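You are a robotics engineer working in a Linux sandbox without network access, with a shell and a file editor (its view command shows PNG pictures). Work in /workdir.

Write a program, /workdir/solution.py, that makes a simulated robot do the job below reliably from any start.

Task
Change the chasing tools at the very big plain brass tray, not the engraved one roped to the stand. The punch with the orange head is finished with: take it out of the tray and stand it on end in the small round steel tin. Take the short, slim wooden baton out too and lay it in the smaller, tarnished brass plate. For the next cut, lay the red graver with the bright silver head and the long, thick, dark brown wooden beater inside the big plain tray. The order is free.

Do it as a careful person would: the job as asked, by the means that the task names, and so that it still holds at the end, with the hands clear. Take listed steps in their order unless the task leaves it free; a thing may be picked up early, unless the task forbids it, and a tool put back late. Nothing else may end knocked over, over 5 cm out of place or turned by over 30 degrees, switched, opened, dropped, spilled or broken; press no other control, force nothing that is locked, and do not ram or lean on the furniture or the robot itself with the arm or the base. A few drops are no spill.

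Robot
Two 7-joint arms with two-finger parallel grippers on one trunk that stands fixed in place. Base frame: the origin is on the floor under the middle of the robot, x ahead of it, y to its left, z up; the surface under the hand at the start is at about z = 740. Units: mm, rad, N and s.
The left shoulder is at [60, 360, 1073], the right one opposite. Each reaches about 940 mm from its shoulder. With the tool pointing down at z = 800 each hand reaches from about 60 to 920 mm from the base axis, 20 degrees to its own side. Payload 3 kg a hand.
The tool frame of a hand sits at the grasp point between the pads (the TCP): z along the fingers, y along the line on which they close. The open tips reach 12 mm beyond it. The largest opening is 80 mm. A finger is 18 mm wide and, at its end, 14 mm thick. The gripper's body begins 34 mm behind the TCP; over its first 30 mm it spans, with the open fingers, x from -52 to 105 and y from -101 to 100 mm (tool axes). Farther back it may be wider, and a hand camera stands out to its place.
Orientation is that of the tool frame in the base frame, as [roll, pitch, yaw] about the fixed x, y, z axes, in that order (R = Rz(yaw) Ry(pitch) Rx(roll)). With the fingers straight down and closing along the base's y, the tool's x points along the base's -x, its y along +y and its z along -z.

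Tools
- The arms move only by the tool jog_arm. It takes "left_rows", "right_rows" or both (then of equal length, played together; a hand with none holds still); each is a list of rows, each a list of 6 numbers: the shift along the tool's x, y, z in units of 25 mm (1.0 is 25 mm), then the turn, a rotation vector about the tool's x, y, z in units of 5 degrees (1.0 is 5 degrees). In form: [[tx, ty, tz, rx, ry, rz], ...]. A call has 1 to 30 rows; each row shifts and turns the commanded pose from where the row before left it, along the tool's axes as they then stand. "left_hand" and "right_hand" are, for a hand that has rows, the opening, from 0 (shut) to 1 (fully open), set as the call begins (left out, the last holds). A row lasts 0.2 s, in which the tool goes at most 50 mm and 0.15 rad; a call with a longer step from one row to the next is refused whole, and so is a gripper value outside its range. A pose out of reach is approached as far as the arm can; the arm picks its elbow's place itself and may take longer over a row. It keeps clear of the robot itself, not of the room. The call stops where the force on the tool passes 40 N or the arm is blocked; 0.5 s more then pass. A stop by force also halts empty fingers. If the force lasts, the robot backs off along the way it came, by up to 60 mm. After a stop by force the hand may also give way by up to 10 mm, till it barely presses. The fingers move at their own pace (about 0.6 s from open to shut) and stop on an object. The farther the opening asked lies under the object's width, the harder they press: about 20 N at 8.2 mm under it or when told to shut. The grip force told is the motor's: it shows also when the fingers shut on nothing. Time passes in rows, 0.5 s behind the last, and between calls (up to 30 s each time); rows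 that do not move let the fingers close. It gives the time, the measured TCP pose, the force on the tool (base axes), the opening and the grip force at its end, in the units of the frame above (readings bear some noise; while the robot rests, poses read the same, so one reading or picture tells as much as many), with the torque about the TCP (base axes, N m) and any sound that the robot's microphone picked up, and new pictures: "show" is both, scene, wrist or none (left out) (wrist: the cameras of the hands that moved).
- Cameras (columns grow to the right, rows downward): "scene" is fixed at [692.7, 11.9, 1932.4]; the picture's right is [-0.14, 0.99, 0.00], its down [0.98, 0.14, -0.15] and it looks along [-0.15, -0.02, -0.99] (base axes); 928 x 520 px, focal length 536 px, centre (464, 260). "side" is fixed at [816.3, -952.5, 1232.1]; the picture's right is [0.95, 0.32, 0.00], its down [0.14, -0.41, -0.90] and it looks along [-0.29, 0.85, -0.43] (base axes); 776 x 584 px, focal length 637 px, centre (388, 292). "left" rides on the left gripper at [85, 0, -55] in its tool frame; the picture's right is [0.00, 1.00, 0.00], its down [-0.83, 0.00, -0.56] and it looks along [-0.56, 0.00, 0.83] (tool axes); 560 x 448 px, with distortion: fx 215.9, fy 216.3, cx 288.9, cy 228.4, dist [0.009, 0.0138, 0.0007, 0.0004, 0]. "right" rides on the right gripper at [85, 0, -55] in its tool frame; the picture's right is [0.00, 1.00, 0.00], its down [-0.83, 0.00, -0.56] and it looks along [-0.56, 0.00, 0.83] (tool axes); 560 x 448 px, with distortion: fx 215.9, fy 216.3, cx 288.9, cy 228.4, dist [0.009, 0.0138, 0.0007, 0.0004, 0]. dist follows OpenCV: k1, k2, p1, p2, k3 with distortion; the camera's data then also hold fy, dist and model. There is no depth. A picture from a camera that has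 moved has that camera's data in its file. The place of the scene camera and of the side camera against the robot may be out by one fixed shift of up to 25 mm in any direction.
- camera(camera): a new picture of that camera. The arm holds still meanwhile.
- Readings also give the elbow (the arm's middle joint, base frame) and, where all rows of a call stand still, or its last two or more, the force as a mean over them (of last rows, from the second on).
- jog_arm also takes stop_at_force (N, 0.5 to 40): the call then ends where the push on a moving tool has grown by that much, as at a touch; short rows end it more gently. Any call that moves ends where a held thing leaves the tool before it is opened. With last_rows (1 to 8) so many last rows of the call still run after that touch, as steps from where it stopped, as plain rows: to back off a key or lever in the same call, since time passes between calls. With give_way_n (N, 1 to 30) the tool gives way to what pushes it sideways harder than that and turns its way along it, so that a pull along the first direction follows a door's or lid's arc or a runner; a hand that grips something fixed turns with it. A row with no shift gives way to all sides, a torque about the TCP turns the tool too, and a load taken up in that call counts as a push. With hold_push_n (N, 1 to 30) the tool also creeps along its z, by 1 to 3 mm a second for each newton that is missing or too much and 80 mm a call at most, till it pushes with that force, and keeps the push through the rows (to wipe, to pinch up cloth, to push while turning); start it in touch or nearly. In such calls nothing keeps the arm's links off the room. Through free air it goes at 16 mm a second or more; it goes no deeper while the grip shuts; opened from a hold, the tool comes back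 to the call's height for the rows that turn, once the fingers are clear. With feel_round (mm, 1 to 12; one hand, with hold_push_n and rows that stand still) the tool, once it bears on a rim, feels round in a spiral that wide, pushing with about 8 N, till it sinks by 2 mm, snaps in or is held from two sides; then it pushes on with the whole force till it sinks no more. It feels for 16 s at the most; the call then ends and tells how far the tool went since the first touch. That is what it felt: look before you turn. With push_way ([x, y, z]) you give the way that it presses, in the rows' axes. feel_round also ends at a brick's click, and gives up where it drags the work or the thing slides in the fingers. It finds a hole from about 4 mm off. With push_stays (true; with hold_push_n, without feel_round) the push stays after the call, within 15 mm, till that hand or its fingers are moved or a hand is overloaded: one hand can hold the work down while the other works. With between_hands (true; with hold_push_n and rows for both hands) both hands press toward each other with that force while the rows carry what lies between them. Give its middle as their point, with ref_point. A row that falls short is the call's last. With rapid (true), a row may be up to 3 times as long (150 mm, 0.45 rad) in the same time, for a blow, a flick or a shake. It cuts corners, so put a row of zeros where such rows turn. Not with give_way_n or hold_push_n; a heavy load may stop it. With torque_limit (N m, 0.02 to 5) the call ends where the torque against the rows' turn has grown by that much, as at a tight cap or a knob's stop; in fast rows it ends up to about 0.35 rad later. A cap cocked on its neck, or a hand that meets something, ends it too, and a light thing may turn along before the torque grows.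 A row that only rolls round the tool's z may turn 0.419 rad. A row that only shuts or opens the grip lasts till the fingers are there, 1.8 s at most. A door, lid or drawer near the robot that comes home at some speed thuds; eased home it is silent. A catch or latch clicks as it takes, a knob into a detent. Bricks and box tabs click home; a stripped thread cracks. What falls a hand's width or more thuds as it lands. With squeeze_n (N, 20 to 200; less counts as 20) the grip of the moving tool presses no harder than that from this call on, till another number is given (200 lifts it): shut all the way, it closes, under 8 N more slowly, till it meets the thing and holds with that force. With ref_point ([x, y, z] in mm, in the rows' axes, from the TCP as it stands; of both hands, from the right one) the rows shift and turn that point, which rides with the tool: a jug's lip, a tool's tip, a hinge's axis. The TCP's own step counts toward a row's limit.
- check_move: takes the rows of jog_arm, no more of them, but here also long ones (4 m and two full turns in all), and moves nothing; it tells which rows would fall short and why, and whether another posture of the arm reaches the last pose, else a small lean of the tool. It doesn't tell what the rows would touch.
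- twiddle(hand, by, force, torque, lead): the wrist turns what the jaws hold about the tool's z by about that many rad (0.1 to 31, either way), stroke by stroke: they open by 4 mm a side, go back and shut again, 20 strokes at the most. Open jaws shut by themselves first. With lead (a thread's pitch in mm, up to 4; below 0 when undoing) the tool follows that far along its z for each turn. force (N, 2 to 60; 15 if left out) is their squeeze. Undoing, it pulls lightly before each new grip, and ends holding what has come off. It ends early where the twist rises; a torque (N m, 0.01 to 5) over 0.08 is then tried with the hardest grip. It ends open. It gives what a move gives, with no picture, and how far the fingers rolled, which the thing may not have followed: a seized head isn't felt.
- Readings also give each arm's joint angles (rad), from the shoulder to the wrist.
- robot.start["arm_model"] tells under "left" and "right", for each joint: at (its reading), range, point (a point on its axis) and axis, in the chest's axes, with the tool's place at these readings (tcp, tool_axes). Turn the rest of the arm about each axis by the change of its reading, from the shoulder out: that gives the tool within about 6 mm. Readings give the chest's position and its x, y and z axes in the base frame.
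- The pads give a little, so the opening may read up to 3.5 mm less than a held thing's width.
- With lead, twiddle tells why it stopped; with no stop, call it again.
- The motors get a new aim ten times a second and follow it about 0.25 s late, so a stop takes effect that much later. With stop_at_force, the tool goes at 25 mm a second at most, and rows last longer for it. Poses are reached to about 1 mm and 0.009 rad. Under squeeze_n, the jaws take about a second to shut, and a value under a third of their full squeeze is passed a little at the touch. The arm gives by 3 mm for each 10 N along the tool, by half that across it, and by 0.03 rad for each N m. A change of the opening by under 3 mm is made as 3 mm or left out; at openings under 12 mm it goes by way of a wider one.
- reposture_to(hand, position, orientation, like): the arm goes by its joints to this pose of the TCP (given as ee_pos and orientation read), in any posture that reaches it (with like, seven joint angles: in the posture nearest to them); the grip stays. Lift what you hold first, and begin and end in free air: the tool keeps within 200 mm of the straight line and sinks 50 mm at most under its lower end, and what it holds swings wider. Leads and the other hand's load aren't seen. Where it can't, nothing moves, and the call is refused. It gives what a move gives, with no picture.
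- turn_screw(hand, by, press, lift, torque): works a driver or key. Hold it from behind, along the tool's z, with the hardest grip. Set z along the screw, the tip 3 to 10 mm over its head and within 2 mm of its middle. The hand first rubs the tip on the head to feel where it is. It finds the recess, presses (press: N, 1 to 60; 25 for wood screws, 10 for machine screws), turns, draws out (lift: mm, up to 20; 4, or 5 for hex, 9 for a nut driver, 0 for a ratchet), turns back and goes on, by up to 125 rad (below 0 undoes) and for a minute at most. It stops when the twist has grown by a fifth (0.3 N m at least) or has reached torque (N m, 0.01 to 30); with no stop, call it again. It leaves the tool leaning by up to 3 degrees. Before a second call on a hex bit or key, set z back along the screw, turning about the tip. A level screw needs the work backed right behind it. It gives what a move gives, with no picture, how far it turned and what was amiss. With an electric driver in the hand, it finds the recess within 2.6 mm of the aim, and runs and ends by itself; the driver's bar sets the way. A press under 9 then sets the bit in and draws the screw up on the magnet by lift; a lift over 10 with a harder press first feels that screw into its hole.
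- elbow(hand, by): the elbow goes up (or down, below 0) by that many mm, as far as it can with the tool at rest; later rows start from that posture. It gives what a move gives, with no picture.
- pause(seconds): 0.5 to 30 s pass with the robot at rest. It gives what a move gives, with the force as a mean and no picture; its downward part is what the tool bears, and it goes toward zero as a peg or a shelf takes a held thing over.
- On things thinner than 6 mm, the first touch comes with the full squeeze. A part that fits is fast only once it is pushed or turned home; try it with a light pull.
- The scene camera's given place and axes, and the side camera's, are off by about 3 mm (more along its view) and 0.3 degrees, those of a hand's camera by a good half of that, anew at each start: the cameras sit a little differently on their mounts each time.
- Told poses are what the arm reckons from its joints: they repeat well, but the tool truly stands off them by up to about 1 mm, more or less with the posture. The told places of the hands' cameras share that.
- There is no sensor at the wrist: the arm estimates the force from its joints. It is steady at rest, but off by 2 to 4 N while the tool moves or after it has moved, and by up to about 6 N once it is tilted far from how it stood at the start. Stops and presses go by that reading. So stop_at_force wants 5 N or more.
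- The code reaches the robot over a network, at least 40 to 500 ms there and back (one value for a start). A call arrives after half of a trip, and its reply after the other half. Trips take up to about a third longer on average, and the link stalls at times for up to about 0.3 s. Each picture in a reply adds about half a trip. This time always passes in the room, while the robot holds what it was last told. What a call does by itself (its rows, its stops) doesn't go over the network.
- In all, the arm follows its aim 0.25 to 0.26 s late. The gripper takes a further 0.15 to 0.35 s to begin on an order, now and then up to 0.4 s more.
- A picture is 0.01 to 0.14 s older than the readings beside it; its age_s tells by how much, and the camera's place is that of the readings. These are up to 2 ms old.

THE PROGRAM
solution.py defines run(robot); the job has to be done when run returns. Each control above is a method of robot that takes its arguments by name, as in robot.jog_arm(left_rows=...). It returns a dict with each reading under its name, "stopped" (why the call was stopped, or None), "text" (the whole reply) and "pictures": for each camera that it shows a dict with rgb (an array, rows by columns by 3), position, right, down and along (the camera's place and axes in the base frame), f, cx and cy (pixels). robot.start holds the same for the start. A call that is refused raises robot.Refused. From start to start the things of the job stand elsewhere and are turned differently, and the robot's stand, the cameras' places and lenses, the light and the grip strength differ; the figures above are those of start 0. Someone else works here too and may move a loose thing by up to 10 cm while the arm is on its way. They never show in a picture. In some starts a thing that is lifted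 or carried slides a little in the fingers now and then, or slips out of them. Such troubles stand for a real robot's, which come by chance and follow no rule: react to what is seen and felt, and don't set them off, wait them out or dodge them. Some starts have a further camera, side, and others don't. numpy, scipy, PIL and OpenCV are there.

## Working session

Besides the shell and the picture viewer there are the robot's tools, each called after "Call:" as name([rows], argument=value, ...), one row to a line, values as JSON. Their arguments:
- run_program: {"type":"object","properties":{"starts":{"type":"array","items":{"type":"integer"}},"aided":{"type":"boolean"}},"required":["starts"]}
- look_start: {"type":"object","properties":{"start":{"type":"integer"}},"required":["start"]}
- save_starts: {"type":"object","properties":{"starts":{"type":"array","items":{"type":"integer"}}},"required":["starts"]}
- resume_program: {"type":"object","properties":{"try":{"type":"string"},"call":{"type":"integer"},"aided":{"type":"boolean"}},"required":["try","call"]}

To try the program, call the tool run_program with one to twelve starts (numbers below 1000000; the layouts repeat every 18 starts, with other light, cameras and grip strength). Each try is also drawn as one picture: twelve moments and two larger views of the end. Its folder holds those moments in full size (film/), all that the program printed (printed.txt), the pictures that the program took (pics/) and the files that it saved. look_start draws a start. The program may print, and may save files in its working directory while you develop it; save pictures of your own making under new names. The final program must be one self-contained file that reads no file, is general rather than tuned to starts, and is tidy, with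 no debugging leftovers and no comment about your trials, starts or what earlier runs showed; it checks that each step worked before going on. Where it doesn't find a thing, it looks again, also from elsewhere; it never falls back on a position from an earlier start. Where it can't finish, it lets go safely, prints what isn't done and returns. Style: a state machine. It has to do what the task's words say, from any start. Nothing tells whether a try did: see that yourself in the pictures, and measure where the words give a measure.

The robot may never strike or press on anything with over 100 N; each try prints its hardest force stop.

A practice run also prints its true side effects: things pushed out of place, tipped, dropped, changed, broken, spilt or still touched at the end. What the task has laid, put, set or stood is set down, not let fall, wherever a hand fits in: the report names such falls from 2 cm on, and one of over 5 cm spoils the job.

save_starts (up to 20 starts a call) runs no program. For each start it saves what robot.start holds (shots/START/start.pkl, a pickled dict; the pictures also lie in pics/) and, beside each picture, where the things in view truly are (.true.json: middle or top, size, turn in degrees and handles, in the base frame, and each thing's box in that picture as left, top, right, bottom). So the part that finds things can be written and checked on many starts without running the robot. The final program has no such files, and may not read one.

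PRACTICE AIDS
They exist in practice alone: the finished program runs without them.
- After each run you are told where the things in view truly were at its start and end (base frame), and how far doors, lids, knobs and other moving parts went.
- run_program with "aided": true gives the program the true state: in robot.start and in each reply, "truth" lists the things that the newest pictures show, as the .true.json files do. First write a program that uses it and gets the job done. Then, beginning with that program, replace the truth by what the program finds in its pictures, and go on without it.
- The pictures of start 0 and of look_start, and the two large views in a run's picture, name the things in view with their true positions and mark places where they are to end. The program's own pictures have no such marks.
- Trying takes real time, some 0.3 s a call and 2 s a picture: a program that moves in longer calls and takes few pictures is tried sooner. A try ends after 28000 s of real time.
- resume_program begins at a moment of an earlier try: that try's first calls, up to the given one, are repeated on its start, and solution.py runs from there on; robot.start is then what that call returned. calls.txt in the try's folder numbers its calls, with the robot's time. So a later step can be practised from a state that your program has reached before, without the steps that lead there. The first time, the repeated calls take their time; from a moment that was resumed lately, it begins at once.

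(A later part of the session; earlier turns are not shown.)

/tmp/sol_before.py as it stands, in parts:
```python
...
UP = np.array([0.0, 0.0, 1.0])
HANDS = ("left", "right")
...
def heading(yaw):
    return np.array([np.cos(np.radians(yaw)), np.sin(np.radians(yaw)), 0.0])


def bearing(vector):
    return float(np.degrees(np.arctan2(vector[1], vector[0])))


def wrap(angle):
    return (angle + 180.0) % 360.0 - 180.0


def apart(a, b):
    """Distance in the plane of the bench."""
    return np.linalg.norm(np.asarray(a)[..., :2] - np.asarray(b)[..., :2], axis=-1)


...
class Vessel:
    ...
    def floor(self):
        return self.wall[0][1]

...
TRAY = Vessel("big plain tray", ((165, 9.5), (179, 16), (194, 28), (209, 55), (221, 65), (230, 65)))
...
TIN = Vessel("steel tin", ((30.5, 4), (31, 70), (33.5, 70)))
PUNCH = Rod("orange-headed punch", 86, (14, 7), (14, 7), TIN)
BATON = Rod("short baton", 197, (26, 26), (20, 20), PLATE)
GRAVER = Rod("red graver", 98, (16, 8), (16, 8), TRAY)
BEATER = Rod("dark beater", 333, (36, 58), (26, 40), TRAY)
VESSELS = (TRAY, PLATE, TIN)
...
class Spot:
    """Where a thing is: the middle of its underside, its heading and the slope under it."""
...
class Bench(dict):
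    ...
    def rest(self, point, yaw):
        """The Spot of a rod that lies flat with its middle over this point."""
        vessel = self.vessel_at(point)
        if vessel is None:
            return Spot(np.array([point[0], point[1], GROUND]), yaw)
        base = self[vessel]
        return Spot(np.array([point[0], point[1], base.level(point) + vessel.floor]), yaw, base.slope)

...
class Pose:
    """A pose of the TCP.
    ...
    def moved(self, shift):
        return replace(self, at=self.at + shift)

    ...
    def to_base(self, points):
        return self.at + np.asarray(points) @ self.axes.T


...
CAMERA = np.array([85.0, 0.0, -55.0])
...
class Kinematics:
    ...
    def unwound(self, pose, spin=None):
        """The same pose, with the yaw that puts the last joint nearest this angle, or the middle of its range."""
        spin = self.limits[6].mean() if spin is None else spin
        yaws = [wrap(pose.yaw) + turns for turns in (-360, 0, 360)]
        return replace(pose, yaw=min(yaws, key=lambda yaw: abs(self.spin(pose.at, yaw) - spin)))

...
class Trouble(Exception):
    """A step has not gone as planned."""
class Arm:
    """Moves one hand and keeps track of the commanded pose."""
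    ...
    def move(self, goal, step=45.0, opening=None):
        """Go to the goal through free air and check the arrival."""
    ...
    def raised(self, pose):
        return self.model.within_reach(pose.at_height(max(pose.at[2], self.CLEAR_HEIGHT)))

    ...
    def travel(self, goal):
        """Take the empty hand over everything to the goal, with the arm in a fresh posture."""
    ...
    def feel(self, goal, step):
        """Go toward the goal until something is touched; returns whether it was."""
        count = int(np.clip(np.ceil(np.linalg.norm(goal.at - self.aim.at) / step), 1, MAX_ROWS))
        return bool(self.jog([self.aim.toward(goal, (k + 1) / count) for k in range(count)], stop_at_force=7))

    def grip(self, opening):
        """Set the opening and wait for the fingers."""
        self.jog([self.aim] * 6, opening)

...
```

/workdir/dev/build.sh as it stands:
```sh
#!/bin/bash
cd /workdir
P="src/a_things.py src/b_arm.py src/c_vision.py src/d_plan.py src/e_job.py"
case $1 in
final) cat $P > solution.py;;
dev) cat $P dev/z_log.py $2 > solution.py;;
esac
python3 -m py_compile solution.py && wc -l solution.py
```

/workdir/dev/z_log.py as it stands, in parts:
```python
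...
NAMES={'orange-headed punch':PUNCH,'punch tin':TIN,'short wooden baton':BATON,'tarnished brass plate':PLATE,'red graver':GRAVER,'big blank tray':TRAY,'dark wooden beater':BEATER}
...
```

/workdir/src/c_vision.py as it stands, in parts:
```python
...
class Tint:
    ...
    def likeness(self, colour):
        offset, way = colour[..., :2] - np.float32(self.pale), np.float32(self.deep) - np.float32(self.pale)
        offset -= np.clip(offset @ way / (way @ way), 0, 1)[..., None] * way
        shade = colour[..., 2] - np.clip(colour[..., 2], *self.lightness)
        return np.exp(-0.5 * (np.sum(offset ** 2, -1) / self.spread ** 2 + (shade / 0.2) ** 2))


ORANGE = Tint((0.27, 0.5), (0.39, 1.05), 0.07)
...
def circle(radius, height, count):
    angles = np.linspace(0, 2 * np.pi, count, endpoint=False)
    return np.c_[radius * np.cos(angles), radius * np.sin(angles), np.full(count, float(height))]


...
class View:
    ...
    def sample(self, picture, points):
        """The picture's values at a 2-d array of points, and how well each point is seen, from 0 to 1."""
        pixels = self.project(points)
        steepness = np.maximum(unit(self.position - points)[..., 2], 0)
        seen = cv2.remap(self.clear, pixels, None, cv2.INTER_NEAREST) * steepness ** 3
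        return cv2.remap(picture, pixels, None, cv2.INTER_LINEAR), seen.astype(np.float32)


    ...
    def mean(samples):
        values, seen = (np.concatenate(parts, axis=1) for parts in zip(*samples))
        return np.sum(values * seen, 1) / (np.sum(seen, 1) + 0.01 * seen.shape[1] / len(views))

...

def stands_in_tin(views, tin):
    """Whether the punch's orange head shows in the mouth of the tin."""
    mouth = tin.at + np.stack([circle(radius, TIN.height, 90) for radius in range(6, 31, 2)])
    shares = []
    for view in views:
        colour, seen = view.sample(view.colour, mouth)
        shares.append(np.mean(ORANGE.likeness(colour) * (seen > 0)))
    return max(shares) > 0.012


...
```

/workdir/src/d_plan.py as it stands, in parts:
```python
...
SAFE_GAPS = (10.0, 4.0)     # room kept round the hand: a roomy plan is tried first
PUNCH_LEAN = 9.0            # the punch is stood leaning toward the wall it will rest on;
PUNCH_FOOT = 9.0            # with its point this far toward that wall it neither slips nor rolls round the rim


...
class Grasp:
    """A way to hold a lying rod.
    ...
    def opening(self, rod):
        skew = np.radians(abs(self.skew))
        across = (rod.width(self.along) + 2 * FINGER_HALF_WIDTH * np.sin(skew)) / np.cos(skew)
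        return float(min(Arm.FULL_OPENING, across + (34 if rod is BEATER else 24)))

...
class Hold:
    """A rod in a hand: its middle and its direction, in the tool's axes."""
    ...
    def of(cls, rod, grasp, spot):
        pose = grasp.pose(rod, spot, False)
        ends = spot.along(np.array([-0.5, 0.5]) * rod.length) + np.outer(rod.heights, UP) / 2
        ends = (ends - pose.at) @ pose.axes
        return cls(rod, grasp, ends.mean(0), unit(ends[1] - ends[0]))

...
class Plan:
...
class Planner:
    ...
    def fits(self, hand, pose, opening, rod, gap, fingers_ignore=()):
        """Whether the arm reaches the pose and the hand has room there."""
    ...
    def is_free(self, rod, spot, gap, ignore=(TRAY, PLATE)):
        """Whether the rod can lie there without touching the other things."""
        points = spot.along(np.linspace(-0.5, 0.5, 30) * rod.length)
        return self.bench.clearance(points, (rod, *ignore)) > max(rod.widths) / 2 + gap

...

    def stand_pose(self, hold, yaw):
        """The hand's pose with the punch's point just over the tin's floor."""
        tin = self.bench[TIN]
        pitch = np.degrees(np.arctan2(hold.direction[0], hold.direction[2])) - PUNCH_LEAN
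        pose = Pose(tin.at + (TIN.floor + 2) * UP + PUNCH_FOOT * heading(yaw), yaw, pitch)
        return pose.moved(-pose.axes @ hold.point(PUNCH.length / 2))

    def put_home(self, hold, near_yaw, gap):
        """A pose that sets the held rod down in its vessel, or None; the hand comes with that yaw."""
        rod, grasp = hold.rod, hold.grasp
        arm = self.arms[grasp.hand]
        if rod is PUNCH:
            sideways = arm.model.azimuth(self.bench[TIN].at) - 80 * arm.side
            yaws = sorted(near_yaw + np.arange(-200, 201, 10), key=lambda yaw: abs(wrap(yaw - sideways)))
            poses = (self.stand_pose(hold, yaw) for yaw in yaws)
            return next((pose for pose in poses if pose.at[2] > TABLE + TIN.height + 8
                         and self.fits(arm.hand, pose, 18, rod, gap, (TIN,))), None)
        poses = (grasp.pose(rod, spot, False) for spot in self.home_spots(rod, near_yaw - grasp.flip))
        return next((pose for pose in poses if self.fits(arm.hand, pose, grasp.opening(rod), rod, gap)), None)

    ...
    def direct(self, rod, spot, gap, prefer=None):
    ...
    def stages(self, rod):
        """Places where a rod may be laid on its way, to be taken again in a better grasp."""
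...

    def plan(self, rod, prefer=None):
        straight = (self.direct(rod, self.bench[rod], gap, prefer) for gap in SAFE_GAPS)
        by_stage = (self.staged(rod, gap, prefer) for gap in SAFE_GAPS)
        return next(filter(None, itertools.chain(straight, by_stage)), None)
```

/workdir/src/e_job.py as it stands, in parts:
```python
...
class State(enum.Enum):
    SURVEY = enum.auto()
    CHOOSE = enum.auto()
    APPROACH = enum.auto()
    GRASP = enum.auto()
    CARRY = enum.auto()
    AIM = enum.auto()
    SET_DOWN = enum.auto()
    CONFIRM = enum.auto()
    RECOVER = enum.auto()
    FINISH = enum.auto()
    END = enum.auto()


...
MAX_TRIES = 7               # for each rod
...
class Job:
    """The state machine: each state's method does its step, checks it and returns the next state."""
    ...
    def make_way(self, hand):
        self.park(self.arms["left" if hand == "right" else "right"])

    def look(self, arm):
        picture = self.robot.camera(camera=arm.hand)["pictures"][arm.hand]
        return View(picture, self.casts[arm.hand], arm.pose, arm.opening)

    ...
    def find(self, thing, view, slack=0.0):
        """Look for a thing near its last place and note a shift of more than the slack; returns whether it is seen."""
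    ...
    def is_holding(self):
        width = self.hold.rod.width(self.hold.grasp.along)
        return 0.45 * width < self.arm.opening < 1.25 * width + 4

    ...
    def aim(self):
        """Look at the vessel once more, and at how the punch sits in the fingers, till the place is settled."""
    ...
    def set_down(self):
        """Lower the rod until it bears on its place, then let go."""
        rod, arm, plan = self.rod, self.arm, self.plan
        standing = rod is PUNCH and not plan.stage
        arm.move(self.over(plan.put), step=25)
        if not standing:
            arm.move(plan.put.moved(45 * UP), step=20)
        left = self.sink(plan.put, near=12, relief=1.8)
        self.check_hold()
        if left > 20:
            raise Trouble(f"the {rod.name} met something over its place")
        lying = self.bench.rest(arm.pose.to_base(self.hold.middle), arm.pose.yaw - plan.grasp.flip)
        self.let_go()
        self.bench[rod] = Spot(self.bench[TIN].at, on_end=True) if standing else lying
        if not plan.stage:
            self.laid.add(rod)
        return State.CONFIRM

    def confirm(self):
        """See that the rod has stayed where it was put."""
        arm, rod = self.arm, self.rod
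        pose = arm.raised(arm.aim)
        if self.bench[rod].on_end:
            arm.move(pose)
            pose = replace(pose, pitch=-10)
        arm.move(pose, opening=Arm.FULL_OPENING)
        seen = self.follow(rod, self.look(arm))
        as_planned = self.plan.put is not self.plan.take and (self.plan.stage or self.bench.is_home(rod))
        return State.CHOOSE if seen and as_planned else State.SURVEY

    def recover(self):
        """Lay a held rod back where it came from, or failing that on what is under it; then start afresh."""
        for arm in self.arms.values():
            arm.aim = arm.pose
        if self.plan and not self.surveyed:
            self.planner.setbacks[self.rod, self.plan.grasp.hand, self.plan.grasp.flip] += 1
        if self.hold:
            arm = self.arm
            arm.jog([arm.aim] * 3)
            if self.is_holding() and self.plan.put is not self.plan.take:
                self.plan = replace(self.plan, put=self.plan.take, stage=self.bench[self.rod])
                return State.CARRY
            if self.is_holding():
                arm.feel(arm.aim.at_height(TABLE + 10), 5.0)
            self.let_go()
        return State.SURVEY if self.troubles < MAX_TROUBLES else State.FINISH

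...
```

```bash
cd /workdir && python3 - <<'E'
def sub(f,a,b):
    s=open(f).read(); assert s.count(a)==1,(f,a,s.count(a)); open(f,'w').write(s.replace(a,b))
V,P,J='src/c_vision.py','src/d_plan.py','src/e_job.py'
sub(V,'''def stands_in_tin(views, tin):
    """Whether the punch's orange head shows in the mouth of the tin."""
    mouth = tin.at + np.stack([circle(radius, TIN.height, 90) for radius in range(6, 31, 2)])
    shares = []
    for view in views:
        colour, seen = view.sample(view.colour, mouth)
        shares.append(np.mean(ORANGE.likeness(colour) * (seen > 0)))
    return max(shares) > 0.012
''','''def orange_in_tin(view, tin, radii):
    """How orange the mouth of the tin looks, by radius and by degree round it."""
    colour, seen = view.sample(view.colour, tin.at + np.stack([circle(radius, TIN.height, 360) for radius in radii]))
    return ORANGE.likeness(colour) * (seen > 0)


def stands_in_tin(views, tin):
    """Whether the punch's orange head shows in the mouth of the tin."""
    return any(orange_in_tin(view, tin, range(6, 31, 2)).mean() > 0.012 for view in views)


def slant_in_tin(view, tin):
    """In a view from straight above: where the punch's head points if it has slipped across the tin, else None."""
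    if orange_in_tin(view, tin, range(2, 9)).mean() < 0.12:
        return None
    return bearing(orange_in_tin(view, tin, range(10, 21)).sum(0) @ circle(1, 0, 360))
''')
sub(P,'''PUNCH_LEAN = 9.0            # the punch is stood leaning toward the wall it will rest on;
PUNCH_FOOT = 9.0            # with its point this far toward that wall it neither slips nor rolls round the rim
''','''# How the punch is in the tin: its point's distance from the middle toward the wall it leans on, and its lean.
UPRIGHT = (10.0, 9.0)
ASLANT = (-28.0, 39.0)      # once its point has slipped across the floor
TIN_OPENING = 19.0          # with which the fingers fit into the tin
''')
sub(P,'''    def stand_pose(self, hold, yaw):
        """The hand's pose with the punch's point just over the tin's floor."""
        tin = self.bench[TIN]
        pitch = np.degrees(np.arctan2(hold.direction[0], hold.direction[2])) - PUNCH_LEAN
        pose = Pose(tin.at + (TIN.floor + 2) * UP + PUNCH_FOOT * heading(yaw), yaw, pitch)
''','''    def stand_pose(self, hold, yaw, foot, lean):
        """The hand's pose with the punch leaning toward yaw and its point just over the tin's floor."""
        pitch = np.degrees(np.arctan2(hold.direction[0], hold.direction[2])) - lean
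        pose = Pose(self.bench[TIN].at + (TIN.floor + 2) * UP + foot * heading(yaw), yaw, pitch)
''')
sub(P,"self.stand_pose(hold, yaw) for yaw in yaws","self.stand_pose(hold, yaw, *UPRIGHT) for yaw in yaws")
sub(P,"self.fits(arm.hand, pose, 18, rod, gap, (TIN,))","self.fits(arm.hand, pose, TIN_OPENING, rod, gap, (TIN,))")
sub(P,'''    def plan(self, rod, prefer=None):''','''    def rescue(self, slant):
        """A plan that takes the punch to a stage from where it is aslant in the tin, or None."""
        arms = sorted(self.arms.values(), key=lambda arm: apart(self.bench[TIN].at, arm.model.shoulder))
        for gap, stage, arm in itertools.product(SAFE_GAPS, self.stages(PUNCH), arms):
            grasp = Grasp(arm.hand, along=-24, flip=180, pitch=-35, roll=0, skew=0, cost=0)
            take = arm.model.unwound(self.stand_pose(Hold.of(PUNCH, grasp, stage), slant, *ASLANT))
            put = arm.model.unwound(grasp.pose(PUNCH, stage, False))
            if (self.fits(arm.hand, take, TIN_OPENING, PUNCH, gap, (TIN,)) and self.is_free(PUNCH, stage, gap)
                    and self.fits(arm.hand, put, grasp.opening(PUNCH), PUNCH, gap) and self.direct(PUNCH, stage, gap)):
                return Plan(grasp, take, put, stage)
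        return None

    def plan(self, rod, prefer=None):''')
sub(J,"    CONFIRM = enum.auto()\n","    CONFIRM = enum.auto()\n    CHECK_STANCE = enum.auto()\n    RESCUE = enum.auto()\n")
sub(J,'''        return State.CONFIRM

''','''        return State.CHECK_STANCE if standing else State.CONFIRM

''')
sub(J,'''        pose = arm.raised(arm.aim)
        if self.bench[rod].on_end:
            arm.move(pose)
            pose = replace(pose, pitch=-10)
        arm.move(pose, opening=Arm.FULL_OPENING)
''','''        arm.move(arm.raised(arm.aim), opening=Arm.FULL_OPENING)
''')
sub(J,'''    def recover(self):''','''    def check_stance(self):
        """Look straight down into the tin: the punch has to be there, and upright."""
        arm = self.arm
        arm.move(arm.raised(arm.aim))
        pose = replace(arm.aim, pitch=-20)
        arm.move(pose.moved(self.bench[TIN].at + 250 * UP - pose.to_base(CAMERA)), opening=Arm.FULL_OPENING)
        view = self.look(arm)
        if not self.find(TIN, view) or not stands_in_tin([view], self.bench[TIN]):
            return State.SURVEY
        slant = slant_in_tin(view, self.bench[TIN])
        if slant is None:
            return State.CHOOSE
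        print("The punch has slipped aslant in the tin.")
        self.plan = self.planner.rescue(slant) if self.tries[PUNCH] < MAX_TRIES - 2 else None
        return State.RESCUE if self.plan else State.CHOOSE

    def rescue(self):
        """Reach into the tin with the fingers nearly shut and lift the punch out, to stand it anew."""
        arm, plan = self.arm, self.plan
        self.make_way(arm.hand)
        arm.travel(plan.take.moved(50 * UP))
        arm.grip(TIN_OPENING)
        arm.feel(plan.take, 2.0)
        arm.grip(0)
        self.hold = Hold.of(PUNCH, plan.grasp, plan.stage)
        if not self.is_holding():
            self.hold = None
            arm.grip(TIN_OPENING)
        arm.move(arm.aim.moved(70 * UP), step=8)
        if not self.hold:
            raise Trouble("the fingers missed the punch in the tin")
        return State.CARRY

    def recover(self):''')
E
cat > dev/z_stance.py <<'E'


# ---- development: begin at the check of the stance
_slant=slant_in_tin
def slant_in_tin(view,tin):
    r=_slant(view,tin); t=TRUE.get(PUNCH); tt=TRUE.get(TIN)
    print(f"stance inner {orange_in_tin(view,tin,range(2,9)).mean():.3f} mouth {orange_in_tin(view,tin,range(6,31,2)).mean():.3f} slant {r}", t and (t['tilt'],wrap(t['yaw']+270)), tt and (tin.at[:2]-tt['centre'][:2]))
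    return r
def run(robot):
    pics={}
    for h in HANDS: pics[h]=robot.camera(camera=h)['pictures'][h]
    robot.start['pictures']=pics
    job=Job(robot); r=robot.camera(camera='scene')
    T={NAMES[t['name']]:t for t in r['truth'] if t['name'] in NAMES}
    for v in VESSELS: job.bench[v]=Spot(np.array([*T[v]['centre'][:2],740.]),0,np.array([0.033,0]) if v is TRAY else np.zeros(2))
    for rod in (BATON,GRAVER,BEATER):
        if rod in T: job.bench[rod]=job.bench.rest(T[rod]['centre'],T[rod]['yaw']+(90 if rod is GRAVER else 0))
    job.bench[PUNCH]=Spot(job.bench[TIN].at,on_end=True); job.laid={BATON,PUNCH}; job.rod=PUNCH
    job.plan=Plan(Grasp('right',-37,180,-35,0,0,0),None,None)
    state=State.CHECK_STANCE
    while True:
        try: state=getattr(job,state.name.lower())()
        except Trouble as e: print(state,e); state=State.RECOVER
        if state is State.APPROACH and job.rod is not PUNCH or state is State.END: return
E
bash dev/build.sh dev dev/z_stance.py
```

```text
1429 solution.py
```

Call:
resume_program(try="030_start855015", call=58, aided=true)

```text
start 855015: the program ran to its end; ended at 272 s after 52 calls; force stops 0; side effects: none; picture: runs/051_start855015/film.png
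truly, at the start (base frame, mm): orange-headed punch middle [488.0, 340.0, 751.0], turned -90.0 degrees; punch tin middle [539.0, 16.0, 775.0], turned 84.0 degrees; short wooden baton middle [560.0, 230.0, 760.0], turned 0.0 degrees; tarnished brass plate middle [424.0, -268.0, 751.0], turned 77.0 degrees; red graver middle [430.0, -29.0, 745.0], turned 0.0 degrees; big blank tray middle [564.0, 340.0, 775.0], turned -90.0 degrees; dark wooden beater middle [826.0, 61.0, 766.0], turned 35.0 degrees
truly, at the end (base frame, mm): orange-headed punch middle [532.0, 34.0, 786.0], turned -110.0 degrees; punch tin middle [540.0, 17.0, 775.0], turned 85.0 degrees; short wooden baton middle [419.0, -271.0, 758.0], turned -1.0 degrees; tarnished brass plate middle [424.0, -268.0, 751.0], turned 77.0 degrees; red graver middle [430.0, -29.0, 745.0], turned 0.0 degrees; big blank tray middle [564.0, 340.0, 775.0], turned -90.0 degrees; dark wooden beater middle [826.0, 61.0, 766.0], turned 35.0 degrees; black-headed punch middle [852.0, -56.0, 744.0], turned 70.0 degrees
stance inner 0.489 mouth 0.128 slant 115.46432241846271 (39, 118.0) [ 2.4 -0.8]
The punch has slipped aslant in the tin.
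stance inner 0.000 mouth 0.048 slant None (13, 160.0) [ 2. -1.]
```

```bash
cd /workdir; ls; ls src dev; cat dev/build.sh; wc -l src/*; cat dev/z_stance.py
```

```text
__pycache__
dev
pics
runs
shots
solution.py
src
start0
v
dev:
aimpics.py
base.py
build.sh
c_truth.py
cal.py
data.py
e1.py
e2.py
e3.py
e4.py
e5.py
ed.py
final_v1.py
final_v2.py
gap.py
geo.py
hold.py
hold2.py
holdfit.py
holdfit2.py
holdstat.py
k2.py
kin.py
mont.py
moved.py
ov.py
p1.py
plantest.py
probe.sh
probe2.sh
punchpics.py
reach.py
rect.py
ring.py
show.py
stat.py
summ.py
t1.py
t2.py
t3.py
t5.py
tinshare.py
vis.py
x5.py
x6.py
z_log.py
z_move.py
z_probe.py
z_probe2.py
z_probe3.py
z_slip.py
z_stance.py

src:
a_things.py
b_arm.py
c_vision.py
d_plan.py
e_job.py
#!/bin/bash
cd /workdir
P="src/a_things.py src/b_arm.py src/c_vision.py src/d_plan.py src/e_job.py"
case $1 in
final) cat $P > solution.py;;
dev) cat $P dev/z_log.py $2 > solution.py;;
esac
python3 -m py_compile solution.py && wc -l solution.py
  185 src/a_things.py
  265 src/b_arm.py
  317 src/c_vision.py
  211 src/d_plan.py
  366 src/e_job.py
 1344 total


# ---- development: begin at the check of the stance
_slant=slant_in_tin
def slant_in_tin(view,tin):
    r=_slant(view,tin); t=TRUE.get(PUNCH); tt=TRUE.get(TIN)
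    print(f"stance inner {orange_in_tin(view,tin,range(2,9)).mean():.3f} mouth {orange_in_tin(view,tin,range(6,31,2)).mean():.3f} slant {r}", t and (t['tilt'],wrap(t['yaw']+270)), tt and (tin.at[:2]-tt['centre'][:2]))
    return r
def run(robot):
    pics={}
    for h in HANDS: pics[h]=robot.camera(camera=h)['pictures'][h]
    robot.start['pictures']=pics
    job=Job(robot); r=robot.camera(camera='scene')
    T={NAMES[t['name']]:t for t in r['truth'] if t['name'] in NAMES}
    for v in VESSELS: job.bench[v]=Spot(np.array([*T[v]['centre'][:2],740.]),0,np.array([0.033,0]) if v is TRAY else np.zeros(2))
    for rod in (BATON,GRAVER,BEATER):
        if rod in T: job.bench[rod]=job.bench.rest(T[rod]['centre'],T[rod]['yaw']+(90 if rod is GRAVER else 0))
    job.bench[PUNCH]=Spot(job.bench[TIN].at,on_end=True); job.laid={BATON,PUNCH}; job.rod=PUNCH
    job.plan=Plan(Grasp('right',-37,180,-35,0,0,0),None,None)
    state=State.CHECK_STANCE
    while True:
        try: state=getattr(job,state.name.lower())()
        except Trouble as e: print(state,e); state=State.RECOVER
        if state is State.APPROACH and job.rod is not PUNCH or state is State.END: return
```

```bash
cd /workdir; cat src/e_job.py
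```

```text
# ------------------------------------------------------------------- the job

class State(enum.Enum):
    SURVEY = enum.auto()
    CHOOSE = enum.auto()
    APPROACH = enum.auto()
    GRASP = enum.auto()
    CARRY = enum.auto()
    AIM = enum.auto()
    SET_DOWN = enum.auto()
    CONFIRM = enum.auto()
    CHECK_STANCE = enum.auto()
    RESCUE = enum.auto()
    RECOVER = enum.auto()
    FINISH = enum.auto()
    END = enum.auto()


LOAD_HEIGHT = 865.0         # of the underside of what is carried
MAX_TRIES = 7               # for each rod
MAX_TROUBLES = 16
PLAIN_FIT = 1.1             # a sighting from afar that needs no close look
EXPECTED_FIT = 0.85         # enough where the thing was last seen or put
FAINT_FIT = 0.7             # still worth a close look
# Where the hands' cameras look over the bench from: hand, x, y, yaw, pitch.
SURVEYS = (
    (("left", 440, 380, 0, -15), ("left", 560, 140, 0, -5),
     ("right", 440, -340, 0, -15), ("right", 600, -80, 0, -5)),
    (("left", 580, 420, -30, -15), ("left", 420, 60, 20, -20),
     ("right", 560, -400, 30, -15), ("right", 440, -60, -20, -20)),
)


class Job:
    """The state machine: each state's method does its step, checks it and returns the next state."""

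    def __init__(self, robot):
        self.robot = robot
        self.arms = {hand: Arm(robot, hand) for hand in HANDS}
        self.casts = {hand: colour_cast(robot.start["pictures"][hand]) for hand in HANDS}
        self.bench = Bench()
        self.planner = Planner(self.arms, self.bench)
        self.surveyed = False           # nothing has been touched since the last survey
        self.laid = set()               # the rods that a hand has set down at home
        self.tries = dict.fromkeys(RODS, 0)
        self.troubles = 0
        self.rod = self.plan = self.hold = None

    def run(self):
        state = State.SURVEY
        while state is not State.END:
            try:
                state = getattr(self, state.name.lower())()
            except (Trouble, self.robot.Refused) as trouble:
                print(f"{state.name}: {trouble}")
                self.troubles += 1
                state = State.RECOVER if self.troubles < MAX_TROUBLES + 4 else State.END
        for rod in RODS:
            if not self.bench.is_home(rod):
                print(f"Not done: the {rod.name} is not seen in the {rod.home.name}.")

    # ---- helpers

    @property
    def arm(self):
        return self.arms[self.plan.grasp.hand]

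    def park(self, arm):
        arm.travel(Pose(np.array([230.0, 650.0 * arm.side, 1100.0]), 55.0 * arm.side))

    def make_way(self, hand):
        self.park(self.arms["left" if hand == "right" else "right"])

    def look(self, arm):
        picture = self.robot.camera(camera=arm.hand)["pictures"][arm.hand]
        return View(picture, self.casts[arm.hand], arm.pose, arm.opening)

    def look_from(self, hand, pose):
        self.make_way(hand)
        self.arms[hand].travel(pose)
        return self.look(self.arms[hand])

    def look_closely(self, point):
        """A view from straight over a point of the bench, or None if no hand gets there."""
        arms = sorted(self.arms.values(), key=lambda arm: apart(point, arm.model.shoulder))
        for turn, arm in itertools.product((0, 180, 90, -90), arms):
            pose = arm.model.unwound(Pose(point, arm.model.azimuth(point) + turn, -25))
            pose = pose.moved(point + 260 * UP - pose.to_base(CAMERA))
            if arm.model.posture(pose) is not None:
                return self.look_from(arm.hand, pose)
        return None

    def seek(self, thing, views):
        """Where a survey's views show the thing, or None; doubtful places get a close look."""
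        best = Sighting(1.0, None)
        for sighting in sightings(thing, views, self.bench):
            best = max(best, sighting)
            if best.fit < PLAIN_FIT and sighting.fit > FAINT_FIT and (view := self.look_closely(sighting.spot.at)):
                best = max([best, *sightings(thing, [view], self.bench, sighting.spot)])
        return best.spot

    def find(self, thing, view, slack=0.0):
        """Look for a thing near its last place and note a shift of more than the slack; returns whether it is seen."""
        known = self.bench[thing]
        for sighting in sightings(thing, [view.past(self.hold) if self.hold else view], self.bench, known):
            shift = apart(sighting.spot.at, known.at)
            if sighting.fit > (EXPECTED_FIT if shift < 20 else 1):
                if shift >= slack:
                    self.bench.shift(thing, sighting.spot)
                return True
        return False

    def misses(self, vessel, view, share, exact=False):
        """Whether the view should show that share of the vessel, and does not."""
        expected = share_in_view(vessel, view.past(self.hold) if self.hold else view, self.bench[vessel])
        return expected > share and not self.find(vessel, view, 0.0 if exact else 6 + vessel.radius / 10)

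    def follow(self, rod, view):
        """Follow the rod and the vessels that are well in view; returns whether they are all there."""
        lost = [self.misses(vessel, view, 0.7) for vessel in VESSELS if vessel in self.bench]
        return self.find(rod, view) and not any(lost)

    def is_holding(self):
        width = self.hold.rod.width(self.hold.grasp.along)
        return 0.45 * width < self.arm.opening < 1.25 * width + 4

    def check_hold(self):
        if not self.is_holding():
            raise Trouble(f"the {self.rod.name} has slipped out")

    def replan_put(self):
        put = self.planner.put(self.hold, self.plan.put.yaw)
        if put is None:
            raise Trouble(f"there is no way to set the {self.rod.name} down")
        self.plan.put = put

    def over(self, pose):
        """The pose raised so that the held rod passes over everything."""
        ends = pose.to_base(self.hold.point(np.array([-0.5, 0.5]) * self.rod.length))
        lowest = min(ends[:, 2].min() - max(self.rod.heights) / 2, pose.to_base(HAND_BODY)[:, 2].min())
        return pose.moved((LOAD_HEIGHT - lowest) * UP)

    def aside(self, pose):
        """The pose drawn sideways toward the shoulder, for a look past the fingers."""
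        across = heading(pose.yaw + 90)
        inward = np.sign(across @ (self.arm.model.shoulder - pose.at))
        return self.arm.model.within_reach(pose.moved(60 * inward * across))

    def lookout(self, height):
        """A pose that high over the take, shifted along the rod till the camera shows both its ends."""
        rod, take, ahead, poses = self.rod, self.plan.take, heading(self.plan.take.yaw), []
        for pitch in (take.pitch, take.pitch - 10):
            pose = replace(take, pitch=pitch).moved(height * UP)
            eye = pose.to_base(CAMERA) - self.bench[rod].at - max(rod.heights) * UP
            nearest, farthest = eye @ ahead + eye[2] * np.tan(np.radians(np.minimum(pitch + FIELD_OF_VIEW, 80)))
            poses.append(pose.moved(min(max(0.0, rod.length / 2 - farthest), -rod.length / 2 - nearest) * ahead))
        return self.arm.model.within_reach(min(poses, key=self.arm.model.overreach))

    def sink(self, goal, near, relief):
        """Go down past the goal, slowly near it, till something touches, and ease off; returns the height left."""
        arm = self.arm
        if not arm.feel(goal.moved(near * UP), 5.0):
            arm.feel(goal.moved(-(near + 3) * UP), 1.0)
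        left = arm.pose.at[2] - goal.at[2]
        arm.move(arm.pose.moved(relief * UP))
        return left

    def let_go(self):
        """Open the fingers and draw the hand back."""
        arm, hold = self.arm, self.hold
        in_tin = hold.rod is PUNCH and not self.plan.stage
        arm.grip(max(arm.opening, hold.rod.width(hold.grasp.along)) + (5 if in_tin else 16))
        self.hold = None
        arm.move(arm.aim.moved(50 * (unit(UP - arm.aim.axes[:, 2]) if in_tin else UP)), step=15)

    # ---- states

    def survey(self):
        """Look over the whole bench, and again from elsewhere if something is missing."""
        for stations in SURVEYS:
            views = [self.look_from(hand, Pose(np.array([x, y, 1100.0]), yaw, pitch))
                     for hand, x, y, yaw, pitch in stations]
            if stations is SURVEYS[0]:
                self.bench.clear()
            for thing in VESSELS + RODS:
                if thing not in self.bench and (spot := self.seek(thing, views)):
                    self.bench[thing] = spot
            if len(self.bench) == len(VESSELS + RODS):
                break
        self.surveyed = True
        return State.CHOOSE

    def choose(self):
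        """Plan for the next rod that is not yet set down at home; with none left, look the bench over."""
        for rod in RODS:
            known = rod in self.bench and rod.home in self.bench
            done = self.bench.is_home(rod) and (rod in self.laid or rod is PUNCH)
            if known and not done and self.tries[rod] < MAX_TRIES and (plan := self.planner.plan(rod)):
                self.rod, self.plan, self.surveyed = rod, plan, False
                self.tries[rod] += 1
                return State.APPROACH
        return State.FINISH if self.surveyed else State.SURVEY

    def approach(self):
        """Come down over the rod, looking at it on the way and following it."""
        for look in range(4):
            before, arm = self.plan, self.arm
            self.make_way(arm.hand)
            hover = self.lookout(max(80, min(130, 0.6 * self.rod.length))) if look else self.aside(self.lookout(190))
            if look and apart(arm.aim.at, hover.at) < 90 and abs(arm.aim.yaw - hover.yaw) < 50:
                arm.move(hover)
            else:
                arm.travel(hover)
            if not self.follow(self.rod, self.look(arm)):
                print(f"The {self.rod.name} or a vessel is not where it was.")
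                return State.SURVEY
            plan = self.planner.plan(self.rod, before)
            if plan is None:
                return State.SURVEY
            self.plan = plan
            if look and self.arm is arm and not plan.take.differs(before.take, 20, 0.3):
                return State.GRASP
        return State.CHOOSE

    def grasp(self):
        """Feel down round the rod, shut the fingers on it and lift it."""
        rod, arm, grasp, take = self.rod, self.arm, self.plan.grasp, self.plan.take
        arm.move(take.moved((rod.heights[1] + 30) * UP), step=20, opening=grasp.opening(rod))
        if self.sink(take, near=6, relief=1.0) > 8:
            raise Trouble(f"the fingers met something over the {rod.name}")
        arm.grip(0)
        self.hold = Hold.of(rod, grasp, self.bench[rod])
        self.laid.discard(rod)
        if not self.is_holding():
            raise Trouble(f"the fingers missed the {rod.name}")
        arm.move(arm.aim.moved(25 * UP), step=8)
        self.check_hold()
        return State.CARRY

    def carry(self):
        """Lift the rod over everything and take it to its place."""
        arm, put = self.arm, self.plan.put
        arm.move(self.over(arm.aim), step=20)
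        if self.rod is BEATER and apart(arm.aim.at, put.at) > 150:
            # The long load leaves and enters the open bench lengthwise, clear of what stands at the back.
            for pose in [self.over(pose) for pose in (arm.aim, put) if self.bench.vessel_at(pose.at) is None]:
                back = heading(pose.yaw)
                arm.move(pose.moved(170 * back * np.sign(back @ (arm.model.shoulder - pose.at))), step=25)
        self.check_hold()
        return State.SET_DOWN if self.plan.stage else State.AIM

    def aim(self):
        """Look at the vessel once more, and at how the punch sits in the fingers, till the place is settled."""
        rod, arm, plan, taken = self.rod, self.arm, self.plan, self.hold
        for _ in range(4):
            before = plan.put
            lookout = self.over(self.aside(replace(before, pitch=0)) if rod is PUNCH else before)
            for rise in (0, 110):
                arm.move(arm.model.within_reach(lookout.moved(rise * UP)), step=25)
                self.check_hold()
                if not self.misses(rod.home, self.look(arm), 1.2 * PATTERNS[rod.home].glimpse, exact=rod is PUNCH):
                    break
            else:
                raise Trouble(f"the {rod.home.name} is not where it was")
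            self.replan_put()
            if rod is PUNCH:
                before = plan.put
                arm.move(self.over(before), step=25)
                self.check_hold()
                view = self.look(arm)
                self.hold = inspect_punch(taken, view) or taken
                if self.hold is taken:
                    raise Trouble("the punch sits badly in the fingers")
                if self.misses(TIN, view, 0.42):
                    continue
                self.replan_put()
            if not plan.put.differs(before, 25, 0.3):
                return State.SET_DOWN
        raise Trouble(f"the {rod.home.name} does not stay put")

    def set_down(self):
        """Lower the rod until it bears on its place, then let go."""
        rod, arm, plan = self.rod, self.arm, self.plan
        standing = rod is PUNCH and not plan.stage
        arm.move(self.over(plan.put), step=25)
        if not standing:
            arm.move(plan.put.moved(45 * UP), step=20)
        left = self.sink(plan.put, near=12, relief=1.8)
        self.check_hold()
        if left > 20:
            raise Trouble(f"the {rod.name} met something over its place")
        lying = self.bench.rest(arm.pose.to_base(self.hold.middle), arm.pose.yaw - plan.grasp.flip)
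        self.let_go()
        self.bench[rod] = Spot(self.bench[TIN].at, on_end=True) if standing else lying
        if not plan.stage:
            self.laid.add(rod)
        return State.CHECK_STANCE if standing else State.CONFIRM

    def confirm(self):
        """See that the rod has stayed where it was put."""
        arm, rod = self.arm, self.rod
        arm.move(arm.raised(arm.aim), opening=Arm.FULL_OPENING)
        seen = self.follow(rod, self.look(arm))
        as_planned = self.plan.put is not self.plan.take and (self.plan.stage or self.bench.is_home(rod))
        return State.CHOOSE if seen and as_planned else State.SURVEY

    def check_stance(self):
        """Look straight down into the tin: the punch has to be there, and upright."""
        arm = self.arm
        arm.move(arm.raised(arm.aim))
        pose = replace(arm.aim, pitch=-20)
        arm.move(pose.moved(self.bench[TIN].at + 250 * UP - pose.to_base(CAMERA)), opening=Arm.FULL_OPENING)
        view = self.look(arm)
        if not self.find(TIN, view) or not stands_in_tin([view], self.bench[TIN]):
            return State.SURVEY
        slant = slant_in_tin(view, self.bench[TIN])
        if slant is None:
            return State.CHOOSE
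        print("The punch has slipped aslant in the tin.")
        self.plan = self.planner.rescue(slant) if self.tries[PUNCH] < MAX_TRIES - 2 else None
        return State.RESCUE if self.plan else State.CHOOSE

    def rescue(self):
        """Reach into the tin with the fingers nearly shut and lift the punch out, to stand it anew."""
        arm, plan = self.arm, self.plan
        self.make_way(arm.hand)
        arm.travel(plan.take.moved(50 * UP))
        arm.grip(TIN_OPENING)
        arm.feel(plan.take, 2.0)
        arm.grip(0)
        self.hold = Hold.of(PUNCH, plan.grasp, plan.stage)
        if not self.is_holding():
            self.hold = None
            arm.grip(TIN_OPENING)
        arm.move(arm.aim.moved(70 * UP), step=8)
        if not self.hold:
            raise Trouble("the fingers missed the punch in the tin")
        return State.CARRY

    def recover(self):
        """Lay a held rod back where it came from, or failing that on what is under it; then start afresh."""
        for arm in self.arms.values():
            arm.aim = arm.pose
        if self.plan and not self.surveyed:
            self.planner.setbacks[self.rod, self.plan.grasp.hand, self.plan.grasp.flip] += 1
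        if self.hold:
            arm = self.arm
            arm.jog([arm.aim] * 3)
            if self.is_holding() and self.plan.put is not self.plan.take:
                self.plan = replace(self.plan, put=self.plan.take, stage=self.bench[self.rod])
                return State.CARRY
            if self.is_holding():
                arm.feel(arm.aim.at_height(TABLE + 10), 5.0)
            self.let_go()
        return State.SURVEY if self.troubles < MAX_TROUBLES else State.FINISH

    def finish(self):
        for arm in self.arms.values():
            self.park(arm)
        return State.END


def run(robot):
    Job(robot).run()
```

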